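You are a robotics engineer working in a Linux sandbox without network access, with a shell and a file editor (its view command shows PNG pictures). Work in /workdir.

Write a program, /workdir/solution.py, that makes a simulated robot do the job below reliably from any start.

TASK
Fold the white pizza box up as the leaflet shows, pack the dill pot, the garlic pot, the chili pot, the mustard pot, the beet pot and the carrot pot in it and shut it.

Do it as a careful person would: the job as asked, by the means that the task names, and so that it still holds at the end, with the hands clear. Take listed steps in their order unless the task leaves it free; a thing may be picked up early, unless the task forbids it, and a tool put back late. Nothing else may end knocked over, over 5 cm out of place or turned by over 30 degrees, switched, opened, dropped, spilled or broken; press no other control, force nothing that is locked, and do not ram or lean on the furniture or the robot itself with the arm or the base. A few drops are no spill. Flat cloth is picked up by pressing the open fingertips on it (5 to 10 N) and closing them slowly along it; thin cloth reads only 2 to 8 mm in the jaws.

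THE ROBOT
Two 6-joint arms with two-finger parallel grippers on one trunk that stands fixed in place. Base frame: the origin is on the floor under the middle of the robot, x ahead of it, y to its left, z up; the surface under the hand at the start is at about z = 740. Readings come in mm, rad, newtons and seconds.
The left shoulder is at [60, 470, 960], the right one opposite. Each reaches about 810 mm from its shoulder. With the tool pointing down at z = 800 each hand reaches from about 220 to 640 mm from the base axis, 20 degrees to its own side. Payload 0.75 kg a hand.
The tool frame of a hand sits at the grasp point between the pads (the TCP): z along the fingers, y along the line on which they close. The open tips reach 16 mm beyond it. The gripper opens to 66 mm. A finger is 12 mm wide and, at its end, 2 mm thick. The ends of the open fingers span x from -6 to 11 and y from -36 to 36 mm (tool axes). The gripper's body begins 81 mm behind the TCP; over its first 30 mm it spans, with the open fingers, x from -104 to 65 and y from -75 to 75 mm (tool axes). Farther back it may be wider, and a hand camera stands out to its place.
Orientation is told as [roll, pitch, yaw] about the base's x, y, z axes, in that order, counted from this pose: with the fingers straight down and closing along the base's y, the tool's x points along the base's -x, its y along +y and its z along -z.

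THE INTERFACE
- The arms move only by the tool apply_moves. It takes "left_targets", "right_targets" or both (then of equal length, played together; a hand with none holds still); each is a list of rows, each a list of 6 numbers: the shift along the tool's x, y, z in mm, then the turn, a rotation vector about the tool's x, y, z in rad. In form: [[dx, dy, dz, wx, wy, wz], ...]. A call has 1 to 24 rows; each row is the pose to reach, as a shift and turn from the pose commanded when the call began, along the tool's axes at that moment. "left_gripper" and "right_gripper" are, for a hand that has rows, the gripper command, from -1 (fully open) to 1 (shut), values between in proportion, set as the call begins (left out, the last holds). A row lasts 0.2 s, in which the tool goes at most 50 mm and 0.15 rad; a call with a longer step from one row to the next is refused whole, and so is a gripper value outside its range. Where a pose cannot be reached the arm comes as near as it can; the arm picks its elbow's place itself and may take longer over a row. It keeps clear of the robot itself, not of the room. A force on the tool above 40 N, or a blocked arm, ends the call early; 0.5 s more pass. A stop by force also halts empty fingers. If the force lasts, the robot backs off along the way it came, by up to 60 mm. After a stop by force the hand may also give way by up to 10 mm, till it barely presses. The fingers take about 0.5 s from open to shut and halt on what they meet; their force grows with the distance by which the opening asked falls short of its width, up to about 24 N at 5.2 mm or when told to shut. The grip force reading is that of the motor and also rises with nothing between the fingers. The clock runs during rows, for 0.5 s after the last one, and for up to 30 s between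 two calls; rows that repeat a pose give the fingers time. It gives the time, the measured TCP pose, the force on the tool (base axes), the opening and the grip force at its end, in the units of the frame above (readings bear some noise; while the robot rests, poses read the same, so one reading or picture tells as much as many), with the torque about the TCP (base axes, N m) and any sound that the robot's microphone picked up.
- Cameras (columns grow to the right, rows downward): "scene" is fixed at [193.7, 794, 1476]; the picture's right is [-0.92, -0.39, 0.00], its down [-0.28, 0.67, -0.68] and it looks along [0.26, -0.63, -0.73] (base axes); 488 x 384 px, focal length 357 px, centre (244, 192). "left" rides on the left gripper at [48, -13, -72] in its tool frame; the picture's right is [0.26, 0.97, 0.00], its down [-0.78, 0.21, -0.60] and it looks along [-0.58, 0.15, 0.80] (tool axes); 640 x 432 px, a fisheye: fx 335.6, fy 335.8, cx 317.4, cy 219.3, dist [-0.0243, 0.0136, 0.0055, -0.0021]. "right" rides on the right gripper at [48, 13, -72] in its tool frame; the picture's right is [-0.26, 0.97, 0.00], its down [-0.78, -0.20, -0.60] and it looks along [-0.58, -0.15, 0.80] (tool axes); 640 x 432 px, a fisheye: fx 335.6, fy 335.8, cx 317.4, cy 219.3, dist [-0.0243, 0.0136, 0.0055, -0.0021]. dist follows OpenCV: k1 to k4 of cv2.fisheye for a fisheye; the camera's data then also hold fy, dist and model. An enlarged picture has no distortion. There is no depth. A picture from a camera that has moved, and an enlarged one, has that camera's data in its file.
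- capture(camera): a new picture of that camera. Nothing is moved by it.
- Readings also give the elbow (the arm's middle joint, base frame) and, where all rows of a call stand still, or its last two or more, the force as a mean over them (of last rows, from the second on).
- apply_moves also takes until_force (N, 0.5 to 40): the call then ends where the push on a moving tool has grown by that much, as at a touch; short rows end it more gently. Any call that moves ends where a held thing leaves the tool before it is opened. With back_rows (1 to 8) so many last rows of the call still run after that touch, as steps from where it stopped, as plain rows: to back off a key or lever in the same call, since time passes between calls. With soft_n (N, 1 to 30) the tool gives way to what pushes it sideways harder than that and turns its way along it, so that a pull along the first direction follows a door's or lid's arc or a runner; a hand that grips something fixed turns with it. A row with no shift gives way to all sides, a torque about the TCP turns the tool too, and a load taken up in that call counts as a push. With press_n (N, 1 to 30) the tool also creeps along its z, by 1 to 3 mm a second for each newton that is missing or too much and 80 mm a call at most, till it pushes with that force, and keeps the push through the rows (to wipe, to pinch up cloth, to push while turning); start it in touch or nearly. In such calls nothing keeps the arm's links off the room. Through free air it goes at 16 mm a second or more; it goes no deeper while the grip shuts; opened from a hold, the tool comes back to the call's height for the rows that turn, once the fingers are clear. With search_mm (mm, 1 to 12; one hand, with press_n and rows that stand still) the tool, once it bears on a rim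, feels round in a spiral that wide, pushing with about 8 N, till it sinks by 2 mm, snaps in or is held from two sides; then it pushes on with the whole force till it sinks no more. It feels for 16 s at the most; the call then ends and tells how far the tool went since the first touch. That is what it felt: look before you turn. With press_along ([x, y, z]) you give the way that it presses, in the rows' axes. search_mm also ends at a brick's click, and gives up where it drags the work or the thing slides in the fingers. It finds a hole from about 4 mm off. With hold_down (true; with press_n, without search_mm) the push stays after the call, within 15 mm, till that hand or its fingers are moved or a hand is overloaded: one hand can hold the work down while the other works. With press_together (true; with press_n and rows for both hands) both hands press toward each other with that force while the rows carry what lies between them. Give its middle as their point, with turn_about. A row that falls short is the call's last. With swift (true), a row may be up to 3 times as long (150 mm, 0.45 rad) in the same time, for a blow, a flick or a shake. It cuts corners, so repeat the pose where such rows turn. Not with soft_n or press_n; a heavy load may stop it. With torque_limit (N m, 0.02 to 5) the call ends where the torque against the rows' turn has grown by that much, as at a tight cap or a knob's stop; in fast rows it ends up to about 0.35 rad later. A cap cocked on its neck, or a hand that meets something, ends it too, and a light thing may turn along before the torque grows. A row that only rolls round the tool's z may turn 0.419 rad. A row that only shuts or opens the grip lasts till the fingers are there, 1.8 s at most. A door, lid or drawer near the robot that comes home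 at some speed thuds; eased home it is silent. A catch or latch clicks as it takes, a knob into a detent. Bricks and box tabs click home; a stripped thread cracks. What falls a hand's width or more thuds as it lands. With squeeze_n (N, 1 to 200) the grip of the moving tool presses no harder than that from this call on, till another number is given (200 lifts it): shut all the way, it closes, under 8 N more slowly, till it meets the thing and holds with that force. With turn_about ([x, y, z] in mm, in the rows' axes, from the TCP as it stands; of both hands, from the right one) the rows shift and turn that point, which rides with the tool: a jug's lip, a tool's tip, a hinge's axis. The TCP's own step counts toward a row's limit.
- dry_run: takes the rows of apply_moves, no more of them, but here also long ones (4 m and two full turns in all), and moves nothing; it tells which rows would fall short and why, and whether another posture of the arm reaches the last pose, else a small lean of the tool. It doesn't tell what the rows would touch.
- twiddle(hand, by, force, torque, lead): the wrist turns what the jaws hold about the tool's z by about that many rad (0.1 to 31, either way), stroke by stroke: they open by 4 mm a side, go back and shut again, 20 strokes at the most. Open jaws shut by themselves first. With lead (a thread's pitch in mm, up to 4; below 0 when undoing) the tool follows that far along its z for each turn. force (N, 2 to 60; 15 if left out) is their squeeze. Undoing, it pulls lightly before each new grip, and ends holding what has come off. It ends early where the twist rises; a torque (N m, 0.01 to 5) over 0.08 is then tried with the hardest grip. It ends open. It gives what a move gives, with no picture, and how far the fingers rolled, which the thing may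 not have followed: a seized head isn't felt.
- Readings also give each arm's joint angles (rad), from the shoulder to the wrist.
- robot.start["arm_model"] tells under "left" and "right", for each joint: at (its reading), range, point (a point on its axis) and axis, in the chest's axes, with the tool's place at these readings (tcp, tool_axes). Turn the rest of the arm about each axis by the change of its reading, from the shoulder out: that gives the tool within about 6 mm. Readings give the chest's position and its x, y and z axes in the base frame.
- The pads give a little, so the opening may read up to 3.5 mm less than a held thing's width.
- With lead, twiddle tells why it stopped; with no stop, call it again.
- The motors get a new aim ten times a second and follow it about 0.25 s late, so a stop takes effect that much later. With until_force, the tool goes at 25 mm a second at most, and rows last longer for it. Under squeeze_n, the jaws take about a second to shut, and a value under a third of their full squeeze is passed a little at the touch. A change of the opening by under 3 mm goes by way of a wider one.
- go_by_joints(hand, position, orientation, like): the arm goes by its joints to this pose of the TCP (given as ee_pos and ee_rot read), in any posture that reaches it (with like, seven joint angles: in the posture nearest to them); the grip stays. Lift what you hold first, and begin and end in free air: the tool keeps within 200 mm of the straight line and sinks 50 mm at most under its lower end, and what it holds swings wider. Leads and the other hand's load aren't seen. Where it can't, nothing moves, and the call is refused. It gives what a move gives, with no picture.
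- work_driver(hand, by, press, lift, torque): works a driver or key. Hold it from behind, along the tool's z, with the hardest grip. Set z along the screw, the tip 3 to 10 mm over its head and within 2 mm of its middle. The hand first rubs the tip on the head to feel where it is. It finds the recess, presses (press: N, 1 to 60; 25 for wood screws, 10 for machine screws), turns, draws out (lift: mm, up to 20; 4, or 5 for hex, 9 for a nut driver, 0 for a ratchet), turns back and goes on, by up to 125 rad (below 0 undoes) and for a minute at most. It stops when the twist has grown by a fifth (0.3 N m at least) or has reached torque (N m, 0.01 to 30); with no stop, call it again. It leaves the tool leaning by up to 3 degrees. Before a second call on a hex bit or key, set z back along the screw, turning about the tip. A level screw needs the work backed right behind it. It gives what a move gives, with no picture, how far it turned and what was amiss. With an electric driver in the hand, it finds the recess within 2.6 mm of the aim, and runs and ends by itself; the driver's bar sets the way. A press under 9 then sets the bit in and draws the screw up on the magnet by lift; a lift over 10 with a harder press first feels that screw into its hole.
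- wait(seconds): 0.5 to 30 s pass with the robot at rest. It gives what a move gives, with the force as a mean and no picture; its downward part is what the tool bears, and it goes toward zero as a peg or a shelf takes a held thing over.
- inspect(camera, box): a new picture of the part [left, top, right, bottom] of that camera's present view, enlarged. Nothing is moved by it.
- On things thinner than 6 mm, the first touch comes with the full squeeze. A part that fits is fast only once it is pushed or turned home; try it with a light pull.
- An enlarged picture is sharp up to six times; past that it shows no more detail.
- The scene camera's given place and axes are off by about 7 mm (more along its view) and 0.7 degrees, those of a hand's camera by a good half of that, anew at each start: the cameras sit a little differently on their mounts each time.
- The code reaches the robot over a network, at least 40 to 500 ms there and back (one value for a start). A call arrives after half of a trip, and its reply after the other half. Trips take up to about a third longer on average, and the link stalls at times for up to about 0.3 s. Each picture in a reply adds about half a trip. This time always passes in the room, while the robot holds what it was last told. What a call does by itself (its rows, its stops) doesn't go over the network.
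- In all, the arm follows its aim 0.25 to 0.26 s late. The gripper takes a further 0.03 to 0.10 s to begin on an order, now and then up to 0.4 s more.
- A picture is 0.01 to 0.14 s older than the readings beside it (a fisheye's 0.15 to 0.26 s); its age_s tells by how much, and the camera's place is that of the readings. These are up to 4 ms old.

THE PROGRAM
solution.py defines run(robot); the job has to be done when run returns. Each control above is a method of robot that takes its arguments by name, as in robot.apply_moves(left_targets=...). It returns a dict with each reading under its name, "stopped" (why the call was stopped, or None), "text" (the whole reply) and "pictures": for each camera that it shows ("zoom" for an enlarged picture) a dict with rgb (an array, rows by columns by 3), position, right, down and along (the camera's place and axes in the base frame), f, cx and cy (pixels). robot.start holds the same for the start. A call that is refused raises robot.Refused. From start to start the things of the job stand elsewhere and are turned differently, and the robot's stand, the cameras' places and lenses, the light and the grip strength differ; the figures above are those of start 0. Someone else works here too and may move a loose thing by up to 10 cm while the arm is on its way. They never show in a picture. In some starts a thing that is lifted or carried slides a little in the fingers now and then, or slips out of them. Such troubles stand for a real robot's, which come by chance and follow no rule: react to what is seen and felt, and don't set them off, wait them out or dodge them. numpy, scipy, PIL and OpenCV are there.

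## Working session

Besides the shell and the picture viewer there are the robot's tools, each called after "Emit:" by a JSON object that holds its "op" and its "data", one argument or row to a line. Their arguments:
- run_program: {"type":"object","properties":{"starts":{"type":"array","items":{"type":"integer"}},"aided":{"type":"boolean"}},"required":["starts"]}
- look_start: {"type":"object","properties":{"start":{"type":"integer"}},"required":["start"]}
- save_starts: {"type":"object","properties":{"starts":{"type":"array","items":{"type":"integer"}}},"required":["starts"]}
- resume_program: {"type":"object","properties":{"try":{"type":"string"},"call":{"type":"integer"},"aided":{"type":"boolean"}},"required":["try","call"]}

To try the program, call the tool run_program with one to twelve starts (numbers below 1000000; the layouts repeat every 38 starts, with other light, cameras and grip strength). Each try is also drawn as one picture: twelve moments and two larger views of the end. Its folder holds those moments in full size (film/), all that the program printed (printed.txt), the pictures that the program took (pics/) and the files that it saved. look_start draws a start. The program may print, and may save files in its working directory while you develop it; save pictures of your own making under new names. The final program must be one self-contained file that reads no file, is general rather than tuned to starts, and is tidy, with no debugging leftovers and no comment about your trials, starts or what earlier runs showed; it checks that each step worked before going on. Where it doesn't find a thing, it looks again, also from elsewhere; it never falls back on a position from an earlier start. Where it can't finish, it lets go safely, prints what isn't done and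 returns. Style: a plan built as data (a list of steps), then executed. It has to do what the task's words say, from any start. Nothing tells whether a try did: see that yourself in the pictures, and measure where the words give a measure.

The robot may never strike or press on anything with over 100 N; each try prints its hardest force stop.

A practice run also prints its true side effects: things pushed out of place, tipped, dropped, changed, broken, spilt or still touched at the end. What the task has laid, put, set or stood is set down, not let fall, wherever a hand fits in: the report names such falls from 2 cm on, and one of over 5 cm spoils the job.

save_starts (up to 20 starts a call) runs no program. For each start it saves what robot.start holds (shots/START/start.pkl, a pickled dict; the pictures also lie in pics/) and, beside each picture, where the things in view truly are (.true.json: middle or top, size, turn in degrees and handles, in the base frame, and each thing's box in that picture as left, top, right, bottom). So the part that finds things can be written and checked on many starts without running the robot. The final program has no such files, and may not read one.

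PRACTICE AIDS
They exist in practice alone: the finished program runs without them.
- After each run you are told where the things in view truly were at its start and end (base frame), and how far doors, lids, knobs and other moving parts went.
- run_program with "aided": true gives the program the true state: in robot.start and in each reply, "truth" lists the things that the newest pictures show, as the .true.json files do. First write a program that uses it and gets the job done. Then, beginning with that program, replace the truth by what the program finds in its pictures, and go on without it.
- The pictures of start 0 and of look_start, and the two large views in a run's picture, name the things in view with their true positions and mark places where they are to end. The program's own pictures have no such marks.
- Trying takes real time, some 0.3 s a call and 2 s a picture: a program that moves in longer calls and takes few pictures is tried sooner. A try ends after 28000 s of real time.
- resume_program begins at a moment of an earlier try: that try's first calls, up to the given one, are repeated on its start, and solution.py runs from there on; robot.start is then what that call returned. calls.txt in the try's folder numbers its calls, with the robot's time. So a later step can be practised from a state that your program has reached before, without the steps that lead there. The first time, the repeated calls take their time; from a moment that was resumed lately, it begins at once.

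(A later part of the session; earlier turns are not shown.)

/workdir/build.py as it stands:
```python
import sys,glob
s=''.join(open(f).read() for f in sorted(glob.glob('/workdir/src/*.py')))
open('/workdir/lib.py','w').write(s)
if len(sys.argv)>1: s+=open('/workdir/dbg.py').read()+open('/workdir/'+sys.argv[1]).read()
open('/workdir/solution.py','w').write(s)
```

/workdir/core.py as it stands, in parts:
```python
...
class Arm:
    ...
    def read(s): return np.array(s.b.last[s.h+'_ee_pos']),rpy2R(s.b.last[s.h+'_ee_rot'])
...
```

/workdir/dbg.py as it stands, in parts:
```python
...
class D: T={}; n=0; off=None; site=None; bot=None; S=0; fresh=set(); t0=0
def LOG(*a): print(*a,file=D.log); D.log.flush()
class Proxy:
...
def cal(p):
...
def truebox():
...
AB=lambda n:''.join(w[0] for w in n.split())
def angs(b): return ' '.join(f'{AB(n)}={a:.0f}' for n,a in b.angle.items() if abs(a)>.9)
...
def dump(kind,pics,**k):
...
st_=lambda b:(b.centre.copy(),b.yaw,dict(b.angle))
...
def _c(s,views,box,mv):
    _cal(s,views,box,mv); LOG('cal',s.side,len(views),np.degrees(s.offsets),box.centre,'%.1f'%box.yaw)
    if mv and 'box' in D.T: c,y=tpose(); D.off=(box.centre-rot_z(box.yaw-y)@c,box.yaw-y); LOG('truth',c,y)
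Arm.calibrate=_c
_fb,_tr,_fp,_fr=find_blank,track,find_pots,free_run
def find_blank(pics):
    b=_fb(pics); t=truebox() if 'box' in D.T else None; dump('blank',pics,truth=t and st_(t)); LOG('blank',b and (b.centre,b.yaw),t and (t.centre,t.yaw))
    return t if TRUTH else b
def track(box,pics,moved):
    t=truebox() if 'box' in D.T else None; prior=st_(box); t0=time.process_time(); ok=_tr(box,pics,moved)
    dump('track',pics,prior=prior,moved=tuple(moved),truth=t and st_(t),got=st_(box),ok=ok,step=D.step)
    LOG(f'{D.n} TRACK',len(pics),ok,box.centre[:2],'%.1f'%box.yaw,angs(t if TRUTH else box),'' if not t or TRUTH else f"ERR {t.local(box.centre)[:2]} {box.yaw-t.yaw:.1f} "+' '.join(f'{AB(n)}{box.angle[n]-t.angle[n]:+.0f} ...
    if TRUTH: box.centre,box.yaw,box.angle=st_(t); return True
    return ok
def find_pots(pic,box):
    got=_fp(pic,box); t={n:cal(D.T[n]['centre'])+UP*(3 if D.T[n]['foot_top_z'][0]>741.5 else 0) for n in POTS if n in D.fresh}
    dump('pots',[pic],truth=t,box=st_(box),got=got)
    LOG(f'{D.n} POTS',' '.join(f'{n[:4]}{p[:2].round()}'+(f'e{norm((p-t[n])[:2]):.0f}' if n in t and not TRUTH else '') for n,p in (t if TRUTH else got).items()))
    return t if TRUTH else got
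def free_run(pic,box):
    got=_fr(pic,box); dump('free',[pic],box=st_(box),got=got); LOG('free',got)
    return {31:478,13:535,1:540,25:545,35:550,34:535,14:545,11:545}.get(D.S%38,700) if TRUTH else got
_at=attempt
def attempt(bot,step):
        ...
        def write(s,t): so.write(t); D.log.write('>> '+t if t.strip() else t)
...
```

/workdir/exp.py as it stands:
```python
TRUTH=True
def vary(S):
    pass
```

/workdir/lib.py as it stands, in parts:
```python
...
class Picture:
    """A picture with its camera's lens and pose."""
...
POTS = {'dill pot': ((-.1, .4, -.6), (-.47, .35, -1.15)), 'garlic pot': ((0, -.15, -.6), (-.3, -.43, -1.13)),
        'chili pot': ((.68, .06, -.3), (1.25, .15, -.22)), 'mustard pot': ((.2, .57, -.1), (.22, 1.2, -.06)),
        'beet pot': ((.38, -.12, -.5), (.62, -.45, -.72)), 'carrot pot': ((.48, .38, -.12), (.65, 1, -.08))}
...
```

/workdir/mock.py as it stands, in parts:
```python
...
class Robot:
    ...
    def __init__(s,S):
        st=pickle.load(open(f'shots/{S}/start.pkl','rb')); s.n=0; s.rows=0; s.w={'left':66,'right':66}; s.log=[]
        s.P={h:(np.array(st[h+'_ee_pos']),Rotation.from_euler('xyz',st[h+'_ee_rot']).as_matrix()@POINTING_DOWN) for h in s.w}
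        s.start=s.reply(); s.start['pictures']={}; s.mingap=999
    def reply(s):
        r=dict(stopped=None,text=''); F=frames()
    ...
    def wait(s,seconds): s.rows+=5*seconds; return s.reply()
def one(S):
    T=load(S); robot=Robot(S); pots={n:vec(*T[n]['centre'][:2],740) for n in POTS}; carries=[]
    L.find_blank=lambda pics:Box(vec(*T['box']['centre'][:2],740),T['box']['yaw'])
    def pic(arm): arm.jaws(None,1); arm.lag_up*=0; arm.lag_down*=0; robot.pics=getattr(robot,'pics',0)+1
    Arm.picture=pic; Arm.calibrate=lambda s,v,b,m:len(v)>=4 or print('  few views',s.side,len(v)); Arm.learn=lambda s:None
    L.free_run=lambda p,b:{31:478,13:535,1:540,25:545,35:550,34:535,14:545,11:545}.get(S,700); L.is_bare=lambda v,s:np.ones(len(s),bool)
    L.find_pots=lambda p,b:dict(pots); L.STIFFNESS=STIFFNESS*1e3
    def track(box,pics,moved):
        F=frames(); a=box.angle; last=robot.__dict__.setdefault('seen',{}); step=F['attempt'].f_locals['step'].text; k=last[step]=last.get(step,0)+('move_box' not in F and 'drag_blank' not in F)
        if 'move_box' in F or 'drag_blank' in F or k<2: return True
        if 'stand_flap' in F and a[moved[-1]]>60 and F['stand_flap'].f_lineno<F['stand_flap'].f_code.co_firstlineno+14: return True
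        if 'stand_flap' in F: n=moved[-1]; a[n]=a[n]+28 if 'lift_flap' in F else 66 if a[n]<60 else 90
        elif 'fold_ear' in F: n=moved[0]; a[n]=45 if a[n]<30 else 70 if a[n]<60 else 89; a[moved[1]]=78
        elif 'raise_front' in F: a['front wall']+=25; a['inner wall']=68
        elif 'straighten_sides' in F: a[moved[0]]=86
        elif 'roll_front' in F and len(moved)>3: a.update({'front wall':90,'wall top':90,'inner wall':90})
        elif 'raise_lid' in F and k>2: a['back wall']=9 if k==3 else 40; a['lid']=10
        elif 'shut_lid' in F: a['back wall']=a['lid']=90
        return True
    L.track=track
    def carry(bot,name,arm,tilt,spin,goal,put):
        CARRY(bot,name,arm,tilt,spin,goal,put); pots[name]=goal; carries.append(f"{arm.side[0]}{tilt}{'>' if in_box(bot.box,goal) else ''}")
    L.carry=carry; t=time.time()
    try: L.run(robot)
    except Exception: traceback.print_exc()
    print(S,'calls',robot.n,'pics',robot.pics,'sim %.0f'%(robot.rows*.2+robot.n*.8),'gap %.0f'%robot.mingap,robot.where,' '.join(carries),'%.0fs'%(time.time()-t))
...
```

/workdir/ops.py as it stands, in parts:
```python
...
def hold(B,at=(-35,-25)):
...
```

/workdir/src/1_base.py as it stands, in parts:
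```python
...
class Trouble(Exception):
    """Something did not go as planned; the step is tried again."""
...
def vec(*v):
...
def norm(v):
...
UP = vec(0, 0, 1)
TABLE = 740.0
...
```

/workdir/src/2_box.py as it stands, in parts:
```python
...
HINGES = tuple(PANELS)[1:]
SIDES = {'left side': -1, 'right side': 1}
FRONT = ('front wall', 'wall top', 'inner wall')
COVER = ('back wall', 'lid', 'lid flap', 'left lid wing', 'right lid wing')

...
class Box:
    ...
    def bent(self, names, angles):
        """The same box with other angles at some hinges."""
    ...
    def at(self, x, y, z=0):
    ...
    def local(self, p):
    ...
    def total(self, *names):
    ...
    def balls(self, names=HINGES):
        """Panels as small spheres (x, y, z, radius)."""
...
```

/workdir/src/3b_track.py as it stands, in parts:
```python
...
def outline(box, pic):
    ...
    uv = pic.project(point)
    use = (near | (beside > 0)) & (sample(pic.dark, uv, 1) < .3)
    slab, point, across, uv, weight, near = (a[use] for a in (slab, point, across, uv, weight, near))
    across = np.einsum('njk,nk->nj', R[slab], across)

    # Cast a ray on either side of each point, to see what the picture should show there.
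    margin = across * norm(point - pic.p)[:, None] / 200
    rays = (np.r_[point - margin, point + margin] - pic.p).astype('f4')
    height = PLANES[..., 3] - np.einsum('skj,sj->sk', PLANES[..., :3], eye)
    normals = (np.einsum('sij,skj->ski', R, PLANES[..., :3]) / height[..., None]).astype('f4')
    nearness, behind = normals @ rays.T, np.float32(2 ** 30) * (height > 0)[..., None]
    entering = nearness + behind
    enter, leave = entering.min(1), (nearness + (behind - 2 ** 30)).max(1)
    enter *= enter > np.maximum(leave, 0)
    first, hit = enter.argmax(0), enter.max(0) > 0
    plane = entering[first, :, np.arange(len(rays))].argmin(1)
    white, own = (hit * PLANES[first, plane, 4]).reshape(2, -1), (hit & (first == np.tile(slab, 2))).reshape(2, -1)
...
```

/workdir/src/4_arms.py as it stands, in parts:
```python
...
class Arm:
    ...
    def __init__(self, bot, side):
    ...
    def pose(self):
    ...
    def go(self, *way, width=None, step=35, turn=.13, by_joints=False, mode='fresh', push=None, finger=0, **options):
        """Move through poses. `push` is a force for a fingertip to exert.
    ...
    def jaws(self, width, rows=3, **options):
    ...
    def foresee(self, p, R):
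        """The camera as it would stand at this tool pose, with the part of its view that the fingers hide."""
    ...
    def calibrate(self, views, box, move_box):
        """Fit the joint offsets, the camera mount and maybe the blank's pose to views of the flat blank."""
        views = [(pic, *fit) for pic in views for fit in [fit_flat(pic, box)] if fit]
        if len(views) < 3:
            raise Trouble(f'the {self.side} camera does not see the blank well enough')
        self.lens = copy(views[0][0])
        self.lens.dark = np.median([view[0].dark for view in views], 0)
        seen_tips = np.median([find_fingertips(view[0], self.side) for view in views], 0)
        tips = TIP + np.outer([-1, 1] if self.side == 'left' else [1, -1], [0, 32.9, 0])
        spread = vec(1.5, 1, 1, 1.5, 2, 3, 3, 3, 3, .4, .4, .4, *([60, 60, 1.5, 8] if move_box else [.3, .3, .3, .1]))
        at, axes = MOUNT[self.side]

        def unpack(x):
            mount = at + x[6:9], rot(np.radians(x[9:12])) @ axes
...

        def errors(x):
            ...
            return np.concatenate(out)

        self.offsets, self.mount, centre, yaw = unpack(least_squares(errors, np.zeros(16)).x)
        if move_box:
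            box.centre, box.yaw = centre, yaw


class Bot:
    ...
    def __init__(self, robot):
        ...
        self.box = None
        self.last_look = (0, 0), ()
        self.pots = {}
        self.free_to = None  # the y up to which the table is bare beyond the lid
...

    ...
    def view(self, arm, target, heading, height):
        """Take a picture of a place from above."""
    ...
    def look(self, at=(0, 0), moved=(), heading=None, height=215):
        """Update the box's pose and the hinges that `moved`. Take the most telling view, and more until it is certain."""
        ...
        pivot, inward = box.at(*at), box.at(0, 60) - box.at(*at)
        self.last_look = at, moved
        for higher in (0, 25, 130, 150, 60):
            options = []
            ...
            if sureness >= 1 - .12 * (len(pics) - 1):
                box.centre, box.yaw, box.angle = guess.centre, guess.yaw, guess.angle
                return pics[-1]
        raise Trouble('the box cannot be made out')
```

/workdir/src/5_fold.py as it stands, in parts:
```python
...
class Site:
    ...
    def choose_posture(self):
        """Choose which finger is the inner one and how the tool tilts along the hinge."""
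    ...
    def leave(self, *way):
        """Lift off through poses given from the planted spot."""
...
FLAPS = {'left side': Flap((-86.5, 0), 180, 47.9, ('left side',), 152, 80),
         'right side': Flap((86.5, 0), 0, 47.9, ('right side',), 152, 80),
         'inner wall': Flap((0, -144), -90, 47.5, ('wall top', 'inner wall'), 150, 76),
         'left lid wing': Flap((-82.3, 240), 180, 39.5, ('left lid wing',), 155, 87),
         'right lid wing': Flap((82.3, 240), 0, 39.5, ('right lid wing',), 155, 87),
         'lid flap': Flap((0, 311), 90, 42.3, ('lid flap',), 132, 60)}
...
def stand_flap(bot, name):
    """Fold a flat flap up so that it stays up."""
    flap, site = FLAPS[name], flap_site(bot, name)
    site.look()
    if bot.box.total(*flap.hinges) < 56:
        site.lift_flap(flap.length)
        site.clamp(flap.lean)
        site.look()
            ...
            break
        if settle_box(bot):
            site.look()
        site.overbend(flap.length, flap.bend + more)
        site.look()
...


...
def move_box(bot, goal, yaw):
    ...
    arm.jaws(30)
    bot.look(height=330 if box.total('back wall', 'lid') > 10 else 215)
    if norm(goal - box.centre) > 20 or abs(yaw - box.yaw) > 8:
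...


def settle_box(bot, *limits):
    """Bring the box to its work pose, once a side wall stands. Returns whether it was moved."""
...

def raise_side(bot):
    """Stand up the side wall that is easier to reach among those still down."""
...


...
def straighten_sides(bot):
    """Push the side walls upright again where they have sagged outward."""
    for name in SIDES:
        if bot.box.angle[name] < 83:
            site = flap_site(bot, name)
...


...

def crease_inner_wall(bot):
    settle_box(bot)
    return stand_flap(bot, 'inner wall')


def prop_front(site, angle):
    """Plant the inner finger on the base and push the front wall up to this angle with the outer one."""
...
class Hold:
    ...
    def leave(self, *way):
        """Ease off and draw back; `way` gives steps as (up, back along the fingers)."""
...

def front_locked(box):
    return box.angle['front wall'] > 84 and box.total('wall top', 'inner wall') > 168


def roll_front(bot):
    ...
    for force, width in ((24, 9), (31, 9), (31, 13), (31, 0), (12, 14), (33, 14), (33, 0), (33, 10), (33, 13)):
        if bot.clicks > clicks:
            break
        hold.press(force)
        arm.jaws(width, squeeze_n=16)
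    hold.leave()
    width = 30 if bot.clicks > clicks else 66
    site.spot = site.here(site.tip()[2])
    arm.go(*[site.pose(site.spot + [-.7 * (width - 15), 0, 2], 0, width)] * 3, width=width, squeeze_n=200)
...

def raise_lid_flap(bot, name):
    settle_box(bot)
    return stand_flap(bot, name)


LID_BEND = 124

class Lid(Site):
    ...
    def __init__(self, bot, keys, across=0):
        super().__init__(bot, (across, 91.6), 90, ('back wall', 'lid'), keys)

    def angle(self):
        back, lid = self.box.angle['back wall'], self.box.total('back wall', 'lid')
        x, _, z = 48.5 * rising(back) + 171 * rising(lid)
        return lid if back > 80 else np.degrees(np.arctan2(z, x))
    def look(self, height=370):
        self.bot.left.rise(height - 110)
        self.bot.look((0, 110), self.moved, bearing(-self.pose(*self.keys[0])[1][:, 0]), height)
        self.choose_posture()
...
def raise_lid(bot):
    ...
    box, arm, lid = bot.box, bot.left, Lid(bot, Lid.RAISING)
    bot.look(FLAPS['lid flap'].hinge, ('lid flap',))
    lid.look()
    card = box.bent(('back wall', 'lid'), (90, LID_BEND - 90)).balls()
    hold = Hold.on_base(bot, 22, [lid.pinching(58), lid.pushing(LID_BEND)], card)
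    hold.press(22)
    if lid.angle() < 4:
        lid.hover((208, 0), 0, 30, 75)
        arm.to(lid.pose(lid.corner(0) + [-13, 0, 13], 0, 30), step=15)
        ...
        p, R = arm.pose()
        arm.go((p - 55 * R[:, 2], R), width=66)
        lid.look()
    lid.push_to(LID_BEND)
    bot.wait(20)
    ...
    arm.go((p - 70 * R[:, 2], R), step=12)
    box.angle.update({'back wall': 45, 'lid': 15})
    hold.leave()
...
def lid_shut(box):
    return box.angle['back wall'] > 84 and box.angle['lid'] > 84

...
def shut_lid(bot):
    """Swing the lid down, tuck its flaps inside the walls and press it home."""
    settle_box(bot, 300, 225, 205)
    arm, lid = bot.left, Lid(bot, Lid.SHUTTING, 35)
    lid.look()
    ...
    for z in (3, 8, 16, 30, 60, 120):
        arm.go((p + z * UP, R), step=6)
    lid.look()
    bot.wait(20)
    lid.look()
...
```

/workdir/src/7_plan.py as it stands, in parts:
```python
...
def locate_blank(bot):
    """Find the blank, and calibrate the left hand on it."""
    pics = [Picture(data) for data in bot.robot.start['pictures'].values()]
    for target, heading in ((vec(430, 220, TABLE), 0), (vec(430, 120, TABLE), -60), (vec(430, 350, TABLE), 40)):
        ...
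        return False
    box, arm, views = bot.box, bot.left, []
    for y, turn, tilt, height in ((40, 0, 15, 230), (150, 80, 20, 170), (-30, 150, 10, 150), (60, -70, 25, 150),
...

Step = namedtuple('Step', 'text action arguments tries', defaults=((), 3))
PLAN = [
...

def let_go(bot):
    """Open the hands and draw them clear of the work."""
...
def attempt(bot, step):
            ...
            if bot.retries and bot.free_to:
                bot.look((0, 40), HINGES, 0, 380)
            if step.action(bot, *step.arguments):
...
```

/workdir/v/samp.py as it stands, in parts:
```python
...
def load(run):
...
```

View /tmp/a.png

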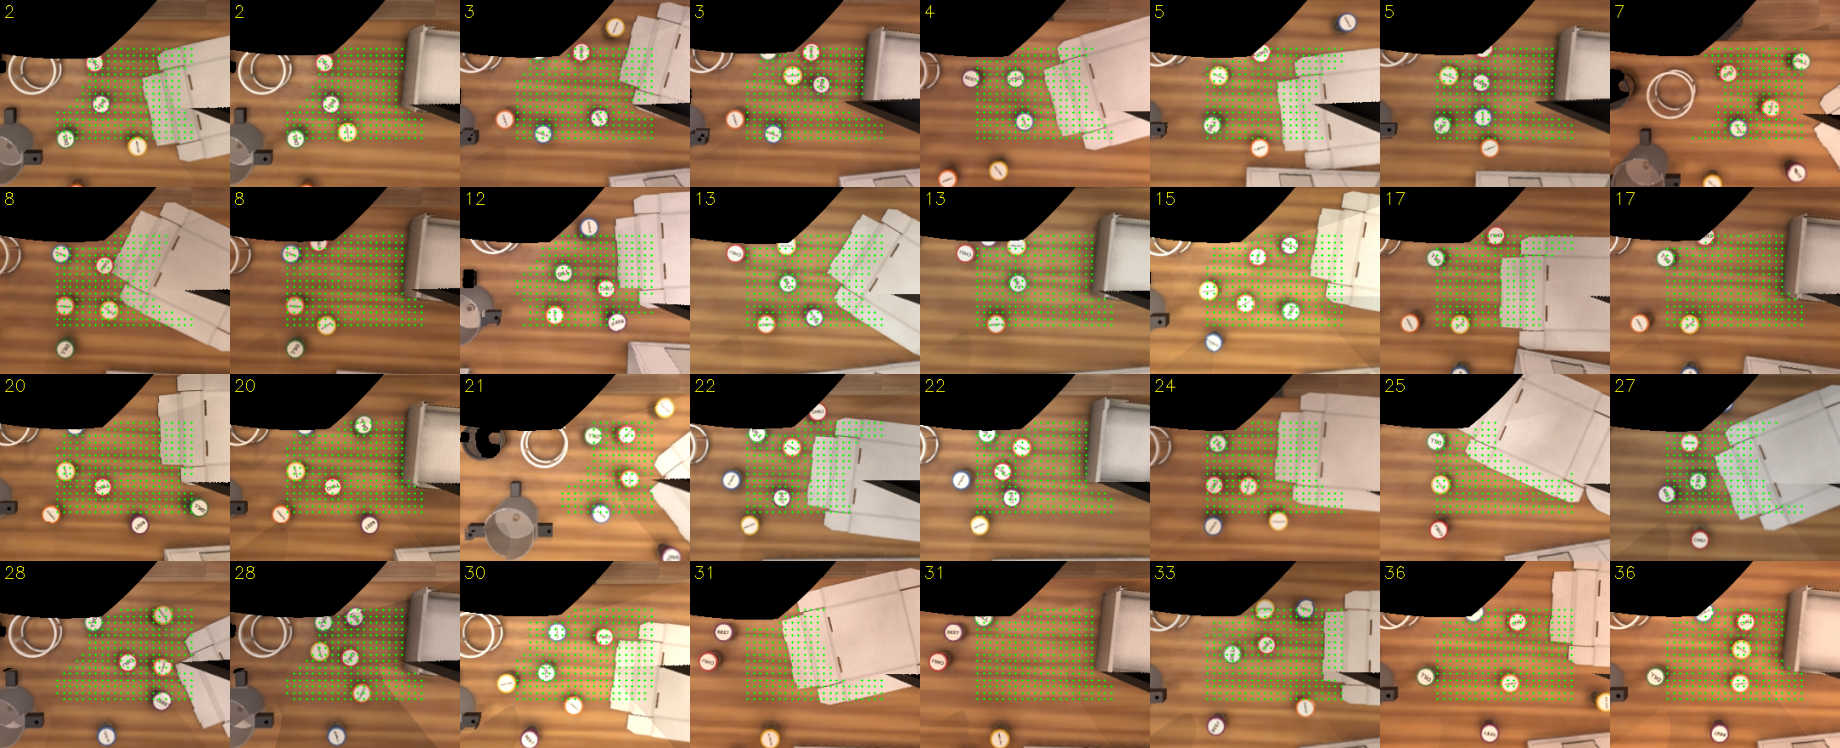

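```bash
cd /workdir; grep -h '^END' runs/055_*/log.txt; cat > /tmp/sub.py <<'E'
def sub(p,*pairs):
    p='/workdir/'+p; s=open(p).read()
    for a,b in pairs:
        assert s.count(a)==1,(p,a,s.count(a))
        s=s.replace(a,b)
    open(p,'w').write(s)
E
python - <<'E'
import sys; sys.path.insert(0,'/tmp')
from sub import sub
sub('src/2_box.py',("COVER = ('back wall', 'lid', 'lid flap', 'left lid wing', 'right lid wing')","COVER = ('back wall', 'lid')"))
sub('src/4_arms.py',("        self.last_look = (0, 0), ()\n","        self.fixed = {}  # the angles of hinges that are locked\n"),
("        self.last_look = at, moved\n","        moved = tuple(name for name in moved if name not in self.fixed)\n"),
("guess.centre, guess.yaw, guess.angle\n","guess.centre, guess.yaw, guess.angle | self.fixed\n"),
("""        self.offsets, self.mount, centre, yaw = unpack(least_squares(errors, np.zeros(16)).x)
""","""        fit = least_squares(errors, np.zeros(16))
        self.info = np.percentile(abs(fit.fun), [50, 80, 95])
        if np.percentile(abs(fit.fun), 85) > 1.2:
            raise Trouble(f'the views of the {self.side} camera do not agree')
        self.offsets, self.mount, centre, yaw = unpack(fit.x)
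"""))
sub('src/5_fold.py',
('''    """Push the side walls upright again where they have sagged outward."""
''','''    """Push the side walls upright again where they have sagged outward."""
    bot.look((0, -30), tuple(SIDES), height=240)
'''),
('''def front_locked(box):
    return box.angle['front wall'] > 84 and box.total('wall top', 'inner wall') > 168
''','''ROLLED = {'wall top': 82, 'inner wall': 98, 'left front ear': 90, 'right front ear': 90}


def front_locked(bot):
    """Whether the front wall stays upright with the inner wall rolled in; loose card would spring back."""
    box = bot.box
    locked = box.angle['front wall'] > 81 and box.total('wall top', 'inner wall') > 168
    bot.fixed = ROLLED | {'front wall': 90} if locked else {}
    box.angle.update(bot.fixed)
    return locked
'''),
("""    settle_box(bot)
    straighten_sides(bot)
""","""    if front_locked(bot):
        return True
    settle_box(bot)
    straighten_sides(bot)
"""),
("""    site.look()
    if front_locked(box):
        return True
    prop_front(site, 86)""","""    site.look()
    prop_front(site, 86)"""),
("""    hold.leave()
    width = 30 if bot.clicks > clicks else 66
""","""    if bot.clicks > clicks:
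        bot.fixed = dict(ROLLED)
        box.angle.update(ROLLED | {'front wall': 90})
    hold.leave()
    width = 30 if bot.fixed else 66
"""),
("""    if bot.clicks > clicks:
        box.angle.update(dict.fromkeys(FRONT, 90))
    site.moved = FRONT + tuple(SIDES)
    site.look()
    return front_locked(box)
""","""    site.look()
    return front_locked(bot)
"""),
("super().__init__(bot, (across, 91.6), 90, ('back wall', 'lid'), keys)","super().__init__(bot, (across, 91.6), 90, COVER, keys)"),
("self.box.total('back wall', 'lid')\n","self.box.total(*COVER)\n"),
("box.total('back wall', 'lid') > 10","box.total(*COVER) > 10"),
("self.bot.look((0, 110), self.moved,","self.bot.look((0, 110 if self.angle() < 150 else 0), COVER,"),
("""    bot.look(FLAPS['lid flap'].hinge, ('lid flap',))
    lid.look()
    card = box.bent(('back wall', 'lid'), (90, LID_BEND - 90)).balls()
""","""    if box.total(*COVER) < 4:
        bot.look(FLAPS['lid flap'].hinge)
        lid.choose_posture()
    card = box.bent(COVER, (90, LID_BEND - 90)).balls()
"""),
("    if lid.angle() < 4:\n        lid.hover","    if box.total(*COVER) < 4:\n        lid.hover"),
("""        arm.go((p - 55 * R[:, 2], R), width=66)
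""","""        arm.go((p - 55 * R[:, 2], R), width=66)
        box.angle.update({'back wall': 16, 'lid': 0})
"""),
("box.angle.update({'back wall': 45, 'lid': 15})","box.angle.update({'back wall': 42, 'lid': 15})"),
("""        arm.go((p + z * UP, R), step=6)
    lid.look()""","""        arm.go((p + z * UP, R), step=6)
    bot.box.angle.update({'back wall': 88, 'lid': 93, 'lid flap': 88})
    lid.look()"""),
("    return box.angle['back wall'] > 84 and box.angle['lid'] > 84","    return box.total(*COVER) > 175"),
("""    settle_box(bot, 300, 225, 205)
""","""    if lid_shut(bot.box):
        return True
    settle_box(bot, 300, 225, 205)
"""))
sub('src/6_pots.py')
p='/workdir/src/7_plan.py'; s=open(p).read()
a=s.index("    pics = [Picture(data)"); b=s.index("    box, arm, views = bot.box, bot.left, []")
s=s[:a]+"""    bot.box = None
    found = find_blank(Picture(bot.robot.capture(camera='scene')['pictures']['scene']))
    for y, heading in ((220, 0), (120, -60), (350, 40)):
        found = found or find_blank(bot.view(bot.left, vec(430, y, TABLE), heading, 400))
    if not found:
        return False
    bot.box = found
"""+s[b:]
a=s.index("Step = namedtuple"); b=s.index("def let_go")
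s=s[:a]+"""# A step's action returns whether it worked. `moves` names the hinges that a failed try may have left anywhere.
Step = namedtuple('Step', 'text action moves arguments tries', defaults=((), (), 3))
PLAN = [
    Step('find the blank', locate_blank),
    Step('measure the room on the table', measure_room),
    Step('calibrate the right hand', calibrate_right),
    Step('move pots out of the way', clear_way, tries=5),
    Step('fold up one side wall', raise_side, tuple(SIDES), tries=4),
    Step('fold up the other side wall', raise_side, tuple(SIDES), tries=4),
    Step('fold in the right front ear', fold_ear, ('right front ear',), ('right', 'front')),
    Step('fold in the left front ear', fold_ear, ('left front ear',), ('left', 'front')),
    Step('fold in the right back ear', fold_ear, ('right back ear',), ('right', 'back')),
    Step('fold in the left back ear', fold_ear, ('left back ear',), ('left', 'back')),
    Step('crease the inner wall', raise_flap, FRONT[1:], ('inner wall',)),
    Step('fold up the front wall', raise_front, FRONT),
    Step('roll the inner wall over until its tabs click', roll_front, FRONT, tries=4),
    Step('fold up the right lid wing', raise_flap, ('right lid wing',), ('right lid wing',)),
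    Step('fold up the left lid wing', raise_flap, ('left lid wing',), ('left lid wing',)),
    Step('fold up the lid flap', raise_flap, ('lid flap',), ('lid flap',)),
    Step('fold up the back wall and the lid', raise_lid, COVER),
    Step('pack the six pots', pack_pots, tries=8),
    Step('shut the lid', shut_lid, COVER, tries=4),
]


"""+s[b:]
s=s.replace("bot.look((0, 40), HINGES, 0, 380)","bot.look((0, 40), step.moves, 0, 370)")
open(p,'w').write(s)
sub('src/5_fold.py',('''def crease_inner_wall(bot):
    settle_box(bot)
    return stand_flap(bot, 'inner wall')


''',''),('''def raise_lid_flap(bot, name):
    settle_box(bot)
    return stand_flap(bot, name)


''',''),('''def raise_side(bot):''','''def raise_flap(bot, name):
    settle_box(bot)
    return stand_flap(bot, name)


def raise_side(bot):'''))
p='/workdir/dbg.py'; s=open(p).read()
a=s.index("_fb,_tr,_fp,_fr="); b=s.index("_at=attempt")
s=s[:a]+'''_fb,_tr,_fp,_fr=find_blank,track,find_pots,free_run
def find_blank(pic):
    b=_fb(pic); t=truebox() if 'box' in D.T else None; LOG('blank',b and (b.centre,b.yaw),t and (t.centre,t.yaw)); return b
def track(box,pics,moved,pivot):
    t=truebox() if 'box' in D.T else None; prior=st_(box); t0=time.process_time(); g,sure=_tr(box,pics,moved,pivot); at=box.local(pivot)
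    dump('track',pics,prior=prior,moved=tuple(moved),pivot=pivot,truth=t and st_(t),got=st_(g),ok=sure,step=D.step)
    ok=sure>=1-.12*(len(pics)-1)
    LOG(f'{D.n} TRACK',len(pics),'%.2f'%sure,'ok' if ok else 'no',','.join(map(AB,moved)),g.centre[:2],'%.1f'%g.yaw,angs(g),'' if not t else f"ERR {(t.local(g.at(*at))-at)[:2]} {g.yaw-t.yaw:.1f} "+' '.join(f'{AB(n)}{g.angle[n]-t.angle[n]:+.0f}' for n in HINGES if abs(g.angle[n]-t.angle[n])>3.5),'%.1fs'%(time.process_time()-t0))
    return g,sure
def find_pots(pic,box):
    got=_fp(pic,box); t={n:cal(D.T[n]['centre'])+UP*(3 if D.T[n]['foot_top_z'][0]>741.5 else 0) for n in POTS if n in D.fresh}
    dump('pots',[pic],truth=t,box=st_(box),got=got)
    LOG(f'{D.n} POTS',' '.join(f'{n[:4]}{p[:2].round()}'+(f'e{norm((p-t[n])[:2]):.0f}' if n in t else '') for n,p in got.items()))
    return got
def free_run(pic,box):
    got=_fr(pic,box); dump('free',[pic],box=st_(box),got=got); LOG('free',got); return got
'''+s[b:]
s=s.replace("box.centre,'%.1f'%box.yaw)\n    if mv","box.centre,'%.1f'%box.yaw,s.info*10)\n    if mv")
open(p,'w').write(s)
open('/workdir/exp.py','w').write('def vary(S):\n    pass\n')
p='/workdir/mock.py'; s=open(p).read()
s=s.replace("s.start['pictures']={}; s.mingap=999","s.mingap=999\n    def capture(s,camera): return {'pictures':{'scene':SCENE}}")
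s=s.replace("def one(S):","st0=pickle.load(open('shots/0/start.pkl','rb')); SCENE=st0['pictures']['scene']; LENS=Picture(st0['pictures']['left'])\ndef one(S):")
s=s.replace("def pic(arm): arm.jaws(None,1); arm.lag_up*=0; arm.lag_down*=0; robot.pics=getattr(robot,'pics',0)+1","def pic(arm): arm.jaws(None,1); arm.lag_up*=0; arm.lag_down*=0; robot.pics=getattr(robot,'pics',0)+1; arm.lens=LENS; return arm.foresee(*arm.pose())")
s=s.replace("L.is_bare=lambda v,s:np.ones(len(s),bool)","L.bare_spots=lambda v,k:np.array(list(product(range(345,556,15),range(-205,120,15),[TABLE])))")
s=s.replace("    def track(box,pics,moved):\n","    def track(box,pics,moved,pivot): step(box,moved); return box,2\n    def step(box,moved):\n")
s=s.replace("elif 'straighten_sides' in F: a[moved[0]]=86","elif 'straighten_sides' in F: a[moved[0]]=86 if len(moved)==1 else a[moved[0]]")
s=s.replace("elif 'roll_front' in F and len(moved)>3:","elif 'roll_front' in F and 'hold' in F['roll_front'].f_locals:")
s=s.replace("elif 'raise_lid' in F and k>2: a['back wall']=9 if k==3 else 40; a['lid']=10\n        ","")
s=s.replace("; a[moved[1]]=78","; a[n.split()[0]+' side']=78")
open(p,'w').write(s)
E
python build.py exp.py; python mock.py 0 31 21
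```

```text
END 1672 t=3192 real 2209 fw=90 wt=78 iw=100 bw=88 l=94 lf=86 ls=90 lfe=90 lbe=89 llw=92 rs=90 rfe=90 rbe=90 rlw=88
END 1701 t=2799 real 2004 fw=90 wt=79 iw=100 bw=51 l=55 lf=-3 ls=89 lfe=90 lbe=88 llw=93 rs=89 rfe=90 rbe=88 rlw=90
END 1648 t=2709 real 1921 fw=89 wt=87 iw=92 bw=88 l=94 lf=85 ls=90 lfe=90 lbe=90 llw=92 rs=90 rfe=90 rbe=90 rlw=89
END 1774 t=3125 real 2149 fw=90 wt=77 iw=102 bw=88 l=95 lf=85 ls=90 lfe=90 lbe=90 llw=90 rs=90 rfe=90 rbe=90 rlw=88
END 1738 t=2779 real 1978 fw=89 wt=84 iw=95 bw=87 l=93 lf=86 ls=90 lfe=90 lbe=89 llw=93 rs=90 rfe=90 rbe=90 rlw=89
END 1669 t=3365 real 2203 fw=90 wt=82 iw=97 bw=42 l=15 lf=73 ls=89 lfe=90 lbe=90 llw=92 rs=89 rfe=90 rbe=90 rlw=89
END 1626 t=2695 real 1904 fw=89 wt=84 iw=95 bw=88 l=95 lf=85 ls=90 lfe=90 lbe=89 llw=91 rs=90 rfe=90 rbe=90 rlw=90
END 1003 t=1507 real 1182 fw=52 iw=79 ls=82 lfe=81 lbe=88 rs=81 rfe=81 rbe=88
END 1760 t=3227 real 2205 fw=90 wt=79 iw=100 bw=51 l=56 lf=-3 ls=89 lfe=90 lbe=89 llw=91 rs=89 rfe=90 rbe=88 rlw=88
END 1682 t=2814 real 1990 fw=90 wt=82 iw=97 bw=42 l=15 lf=82 ls=89 lfe=90 lbe=90 llw=93 rs=89 rfe=90 rbe=91 rlw=91
END 1784 t=2865 real 2023 fw=89 wt=83 iw=96 bw=87 l=93 lf=87 ls=90 lfe=90 lbe=89 llw=92 rs=90 rfe=90 rbe=89 rlw=88
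END 1879 t=3059 real 2152 fw=90 wt=80 iw=99 bw=88 l=95 lf=85 ls=90 lfe=90 lbe=89 llw=93 rs=90 rfe=90 rbe=90 rlw=90
The box is folded, packed and shut.
0 calls 1125 pics 93 sim 2285 gap 34 ['roll_front', 'attempt'] r20 r0 r0 l0> r0 l0> r0 l0> r0 l0> r0 l0> r0 l0> 26s
The box is folded, packed and shut.
31 calls 1147 pics 94 sim 2369 gap 18 ['shut_lid', 'attempt'] r0 r0 l0> r0 l0> r0 l0> r20 l0> r0 l0> r28 l0> 27s
The box is folded, packed and shut.
21 calls 1157 pics 95 sim 2372 gap 34 ['roll_front', 'attempt'] r20 r10 r20 r20 l36 l0> r0 l0> r0 l0> r0 l0> r20 l0> r0 l0> 24s/workdir/lib.py:395: RuntimeWarning: divide by zero encountered in divide
  normals = (np.einsum('sij,skj->ski', R, PLANES[..., :3]) / height[..., None]).astype('f4')
/workdir/lib.py:395: RuntimeWarning: invalid value encountered in divide
  normals = (np.einsum('sij,skj->ski', R, PLANES[..., :3]) / height[..., None]).astype('f4')
/workdir/lib.py:396: RuntimeWarning: invalid value encountered in matmul
  nearness, behind = normals @ rays.T, np.float32(2 ** 30) * (height > 0)[..., None]
```

```bash
cd /workdir; sed -i "s/    height = PLANES\[..., 3\] - np.einsum('skj,sj->sk', PLANES\[..., :3\], eye)/    height = PLANES[..., 3] - np.einsum('skj,sj->sk', PLANES[..., :3], eye) + 1e-6/" src/3b_track.py; python build.py exp.py; grep -n "1e-6" src/3b_track.py
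```

```text
28:    height = PLANES[..., 3] - np.einsum('skj,sj->sk', PLANES[..., :3], eye) + 1e-6
57:    offset = steps[3:-3][at[1]] + .25 * (before[at] - after[at]) / np.minimum(before[at] - 2 * mid[at] + after[at], -1e-6)
```

Emit:
{"op": "run_program", "data": {
  "starts": [0,1,6,9,10,11,14,16,18,19,23,26],
  "aided": true
}}

```text
start 0: the program ran to its end; ended at 0 s after 1 calls; force stops 0; side effects: none; picture: runs/056_start0/film.png
truly, at the start (base frame, mm): white pizza box middle [423.0, 197.0, 741.0], turned 7.0 degrees; dill pot middle [425.0, -51.0, 752.0], turned 105.0 degrees; white pizza box inside top [423.0, 199.0, 743.0], turned 7.0 degrees; garlic pot middle [358.0, -179.0, 752.0], turned -7.0 degrees; chili pot middle [356.0, -94.0, 752.0], turned -106.0 degrees; mustard pot middle [282.0, 0.0, 752.0], turned 179.0 degrees; beet pot middle [525.0, -37.0, 752.0], turned -109.0 degrees; carrot pot middle [501.0, -117.0, 752.0], turned -89.0 degrees; white pizza box left side middle [313.0, 184.0, 741.0], turned to 0.0 degrees (shut 90.0, open 0.0); white pizza box left front ear middle [328.0, 67.0, 741.0], turned to -0.0 degrees (shut 90.0, open 0.0); white pizza box front wall middle [437.0, 82.0, 741.0], turned to -0.0 degrees (shut 90.0, open 0.0); white pizza box wall top middle [441.0, 55.0, 741.0], turned to -0.0 degrees (shut 90.0, open 0.0); white pizza box inner wall middle [444.0, 28.0, 741.0], turned to 0.0 degrees (shut 90.0, open 0.0); white pizza box left back ear middle [299.0, 298.0, 741.0], turned to 0.0 degrees (shut 90.0, open 0.0); white pizza box back wall middle [409.0, 312.0, 741.0], turned to -0.0 degrees (shut 90.0, open 0.0); white pizza box right side middle [533.0, 211.0, 741.0], turned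 to 0.0 degrees (shut 90.0, open 0.0)
truly, at the end (base frame, mm): white pizza box middle [423.0, 197.0, 741.0], turned 7.0 degrees; dill pot middle [425.0, -51.0, 752.0], turned 105.0 degrees; white pizza box inside top [423.0, 199.0, 743.0], turned 7.0 degrees; garlic pot middle [358.0, -179.0, 752.0], turned -7.0 degrees; chili pot middle [356.0, -94.0, 752.0], turned -106.0 degrees; mustard pot middle [282.0, 0.0, 752.0], turned 179.0 degrees; beet pot middle [525.0, -37.0, 752.0], turned -109.0 degrees; carrot pot middle [501.0, -117.0, 752.0], turned -89.0 degrees; white pizza box left side middle [313.0, 184.0, 741.0], turned to 0.0 degrees (shut 90.0, open 0.0); white pizza box left front ear middle [328.0, 67.0, 741.0], turned to -0.0 degrees (shut 90.0, open 0.0); white pizza box front wall middle [437.0, 82.0, 741.0], turned to -0.0 degrees (shut 90.0, open 0.0); white pizza box wall top middle [441.0, 55.0, 741.0], turned to -0.0 degrees (shut 90.0, open 0.0); white pizza box inner wall middle [444.0, 28.0, 741.0], turned to 0.0 degrees (shut 90.0, open 0.0); white pizza box left back ear middle [299.0, 298.0, 741.0], turned to 0.0 degrees (shut 90.0, open 0.0); white pizza box back wall middle [409.0, 312.0, 741.0], turned to -0.0 degrees (shut 90.0, open 0.0); white pizza box right side middle [533.0, 211.0, 741.0], turned to 0.0 degrees (shut 90.0, open 0.0)
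truly, parts that move: white pizza box left side turns from 90 (shut) to 0 (open) degrees: 0 at the start, 0 to 0 on the way, 0 at the end; white pizza box left front ear turns from 90 (shut) to 0 (open) degrees: -0 at the start, -0 to -0 on the way, -0 at the end; white pizza box front wall turns from 90 (shut) to 0 (open) degrees: -0 at the start, -0 to -0 on the way, -0 at the end; white pizza box wall top turns from 90 (shut) to 0 (open) degrees: -0 at the start, -0 to -0 on the way, -0 at the end; white pizza box inner wall turns from 90 (shut) to 0 (open) degrees: 0 at the start, 0 to 0 on the way, 0 at the end; white pizza box left back ear turns from 90 (shut) to 0 (open) degrees: 0 at the start, 0 to 0 on the way, 0 at the end; white pizza box back wall turns from 90 (shut) to 0 (open) degrees: -0 at the start, -0 to -0 on the way, -0 at the end; white pizza box right side turns from 90 (shut) to 0 (open) degrees: 0 at the start, 0 to 0 on the way, 0 at the end
EXC                                    ~~~~~~~~^^^^^^^^^^
  File "solution.py", line 552, in fit_flat
    box, pic = search_pose(box, [pic], 60, 10.8, 6), copy(pic)
                                                     ~~~~^^^^^
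TypeError: 'module' object is not callable. Did you mean: 'copy.copy(...)'?

start 1: the program ran to its end; ended at 0 s after 1 calls; force stops 0; side effects: none; picture: runs/056_start1/film.png
truly, at the start (base frame, mm): white pizza box middle [365.0, 83.0, 741.0], turned -9.0 degrees; dill pot middle [380.0, -170.0, 752.0], turned -157.0 degrees; white pizza box inside top [365.0, 84.0, 743.0], turned -9.0 degrees; garlic pot middle [344.0, -246.0, 752.0], turned 35.0 degrees; chili pot middle [504.0, -217.0, 752.0], turned -103.0 degrees; mustard pot middle [599.0, -216.0, 752.0], turned 95.0 degrees; beet pot middle [533.0, -145.0, 752.0], turned 32.0 degrees; carrot pot middle [569.0, -303.0, 752.0], turned -164.0 degrees; white pizza box front wall middle [347.0, -32.0, 741.0], turned to -0.0 degrees (shut 90.0, open 0.0); white pizza box wall top middle [343.0, -59.0, 741.0], turned to -0.0 degrees (shut 90.0, open 0.0); white pizza box inner wall middle [339.0, -85.0, 741.0], turned to 0.0 degrees (shut 90.0, open 0.0); white pizza box left front ear middle [238.0, -17.0, 741.0], turned to -0.0 degrees (shut 90.0, open 0.0); white pizza box right front ear middle [456.0, -50.0, 741.0], turned to -0.0 degrees (shut 90.0, open 0.0); white pizza box left side middle [255.0, 99.0, 741.0], turned to 0.0 degrees (shut 90.0, open 0.0); white pizza box right side middle [474.0, 66.0, 741.0], turned to 0.0 degrees (shut 90.0, open 0.0); wiper cage middle [340.0, -390.0, 768.0], turned -70.0 degrees
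truly, at the end (base frame, mm): white pizza box middle [365.0, 83.0, 741.0], turned -9.0 degrees; dill pot middle [380.0, -170.0, 752.0], turned -157.0 degrees; white pizza box inside top [365.0, 84.0, 743.0], turned -9.0 degrees; garlic pot middle [344.0, -246.0, 752.0], turned 35.0 degrees; chili pot middle [504.0, -217.0, 752.0], turned -103.0 degrees; mustard pot middle [599.0, -216.0, 752.0], turned 95.0 degrees; beet pot middle [533.0, -145.0, 752.0], turned 32.0 degrees; carrot pot middle [569.0, -303.0, 752.0], turned -164.0 degrees; white pizza box front wall middle [347.0, -32.0, 741.0], turned to -0.0 degrees (shut 90.0, open 0.0); white pizza box wall top middle [343.0, -59.0, 741.0], turned to -0.0 degrees (shut 90.0, open 0.0); white pizza box inner wall middle [339.0, -85.0, 741.0], turned to 0.0 degrees (shut 90.0, open 0.0); white pizza box left front ear middle [238.0, -17.0, 741.0], turned to -0.0 degrees (shut 90.0, open 0.0); white pizza box right front ear middle [456.0, -50.0, 741.0], turned to -0.0 degrees (shut 90.0, open 0.0); white pizza box left side middle [255.0, 99.0, 741.0], turned to 0.0 degrees (shut 90.0, open 0.0); white pizza box right side middle [474.0, 66.0, 741.0], turned to 0.0 degrees (shut 90.0, open 0.0); wiper cage middle [340.0, -390.0, 768.0], turned -70.0 degrees
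truly, parts that move: white pizza box front wall turns from 90 (shut) to 0 (open) degrees: -0 at the start, -0 to -0 on the way, -0 at the end; white pizza box wall top turns from 90 (shut) to 0 (open) degrees: -0 at the start, -0 to -0 on the way, -0 at the end; white pizza box inner wall turns from 90 (shut) to 0 (open) degrees: 0 at the start, 0 to 0 on the way, 0 at the end; white pizza box left front ear turns from 90 (shut) to 0 (open) degrees: -0 at the start, -0 to -0 on the way, -0 at the end; white pizza box right front ear turns from 90 (shut) to 0 (open) degrees: -0 at the start, -0 to -0 on the way, -0 at the end; white pizza box left side turns from 90 (shut) to 0 (open) degrees: 0 at the start, 0 to 0 on the way, 0 at the end; white pizza box right side turns from 90 (shut) to 0 (open) degrees: 0 at the start, 0 to 0 on the way, 0 at the end
EXC                                    ~~~~~~~~^^^^^^^^^^
  File "solution.py", line 552, in fit_flat
    box, pic = search_pose(box, [pic], 60, 10.8, 6), copy(pic)
                                                     ~~~~^^^^^
TypeError: 'module' object is not callable. Did you mean: 'copy.copy(...)'?

start 6: the program ran to its end; ended at 0 s after 1 calls; force stops 0; side effects: none; picture: runs/056_start6/film.png
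truly, at the start (base frame, mm): white pizza box middle [400.0, 231.0, 741.0], turned 30.0 degrees; dill pot middle [326.0, -113.0, 752.0], turned -95.0 degrees; white pizza box inside top [399.0, 232.0, 743.0], turned 30.0 degrees; garlic pot middle [366.0, -3.0, 752.0], turned -114.0 degrees; chili pot middle [421.0, -131.0, 752.0], turned -146.0 degrees; mustard pot middle [527.0, 6.0, 752.0], turned -108.0 degrees; beet pot middle [544.0, -201.0, 752.0], turned -130.0 degrees; carrot pot middle [437.0, -33.0, 752.0], turned 167.0 degrees; white pizza box left side middle [304.0, 174.0, 741.0], turned to 0.0 degrees (shut 90.0, open 0.0); white pizza box left front ear middle [364.0, 73.0, 741.0], turned to -0.0 degrees (shut 90.0, open 0.0); wiper cage middle [340.0, -290.0, 768.0], turned -70.0 degrees; white pizza box back wall middle [341.0, 330.0, 741.0], turned to -0.0 degrees (shut 90.0, open 0.0); white pizza box front wall middle [458.0, 131.0, 741.0], turned to -0.0 degrees (shut 90.0, open 0.0); white pizza box left back ear middle [246.0, 274.0, 741.0], turned to 0.0 degrees (shut 90.0, open 0.0); white pizza box right side middle [495.0, 287.0, 741.0], turned to 0.0 degrees (shut 90.0, open 0.0); white pizza box wall top middle [472.0, 107.0, 741.0], turned to -0.0 degrees (shut 90.0, open 0.0)
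truly, at the end (base frame, mm): white pizza box middle [400.0, 231.0, 741.0], turned 30.0 degrees; dill pot middle [326.0, -113.0, 752.0], turned -95.0 degrees; white pizza box inside top [399.0, 232.0, 743.0], turned 30.0 degrees; garlic pot middle [366.0, -3.0, 752.0], turned -114.0 degrees; chili pot middle [421.0, -131.0, 752.0], turned -146.0 degrees; mustard pot middle [527.0, 6.0, 752.0], turned -108.0 degrees; beet pot middle [544.0, -201.0, 752.0], turned -130.0 degrees; carrot pot middle [437.0, -33.0, 752.0], turned 167.0 degrees; white pizza box left side middle [304.0, 174.0, 741.0], turned to 0.0 degrees (shut 90.0, open 0.0); white pizza box left front ear middle [364.0, 73.0, 741.0], turned to -0.0 degrees (shut 90.0, open 0.0); wiper cage middle [340.0, -290.0, 768.0], turned -70.0 degrees; white pizza box back wall middle [341.0, 330.0, 741.0], turned to -0.0 degrees (shut 90.0, open 0.0); white pizza box front wall middle [458.0, 131.0, 741.0], turned to -0.0 degrees (shut 90.0, open 0.0); white pizza box left back ear middle [246.0, 274.0, 741.0], turned to 0.0 degrees (shut 90.0, open 0.0); white pizza box right side middle [495.0, 287.0, 741.0], turned to 0.0 degrees (shut 90.0, open 0.0); white pizza box wall top middle [472.0, 107.0, 741.0], turned to -0.0 degrees (shut 90.0, open 0.0)
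truly, parts that move: white pizza box left side turns from 90 (shut) to 0 (open) degrees: 0 at the start, 0 to 0 on the way, 0 at the end; white pizza box left front ear turns from 90 (shut) to 0 (open) degrees: -0 at the start, -0 to -0 on the way, -0 at the end; white pizza box back wall turns from 90 (shut) to 0 (open) degrees: -0 at the start, -0 to -0 on the way, -0 at the end; white pizza box front wall turns from 90 (shut) to 0 (open) degrees: -0 at the start, -0 to -0 on the way, -0 at the end; white pizza box left back ear turns from 90 (shut) to 0 (open) degrees: 0 at the start, 0 to 0 on the way, 0 at the end; white pizza box right side turns from 90 (shut) to 0 (open) degrees: 0 at the start, 0 to 0 on the way, 0 at the end; white pizza box wall top turns from 90 (shut) to 0 (open) degrees: -0 at the start, -0 to -0 on the way, -0 at the end
EXC                                    ~~~~~~~~^^^^^^^^^^
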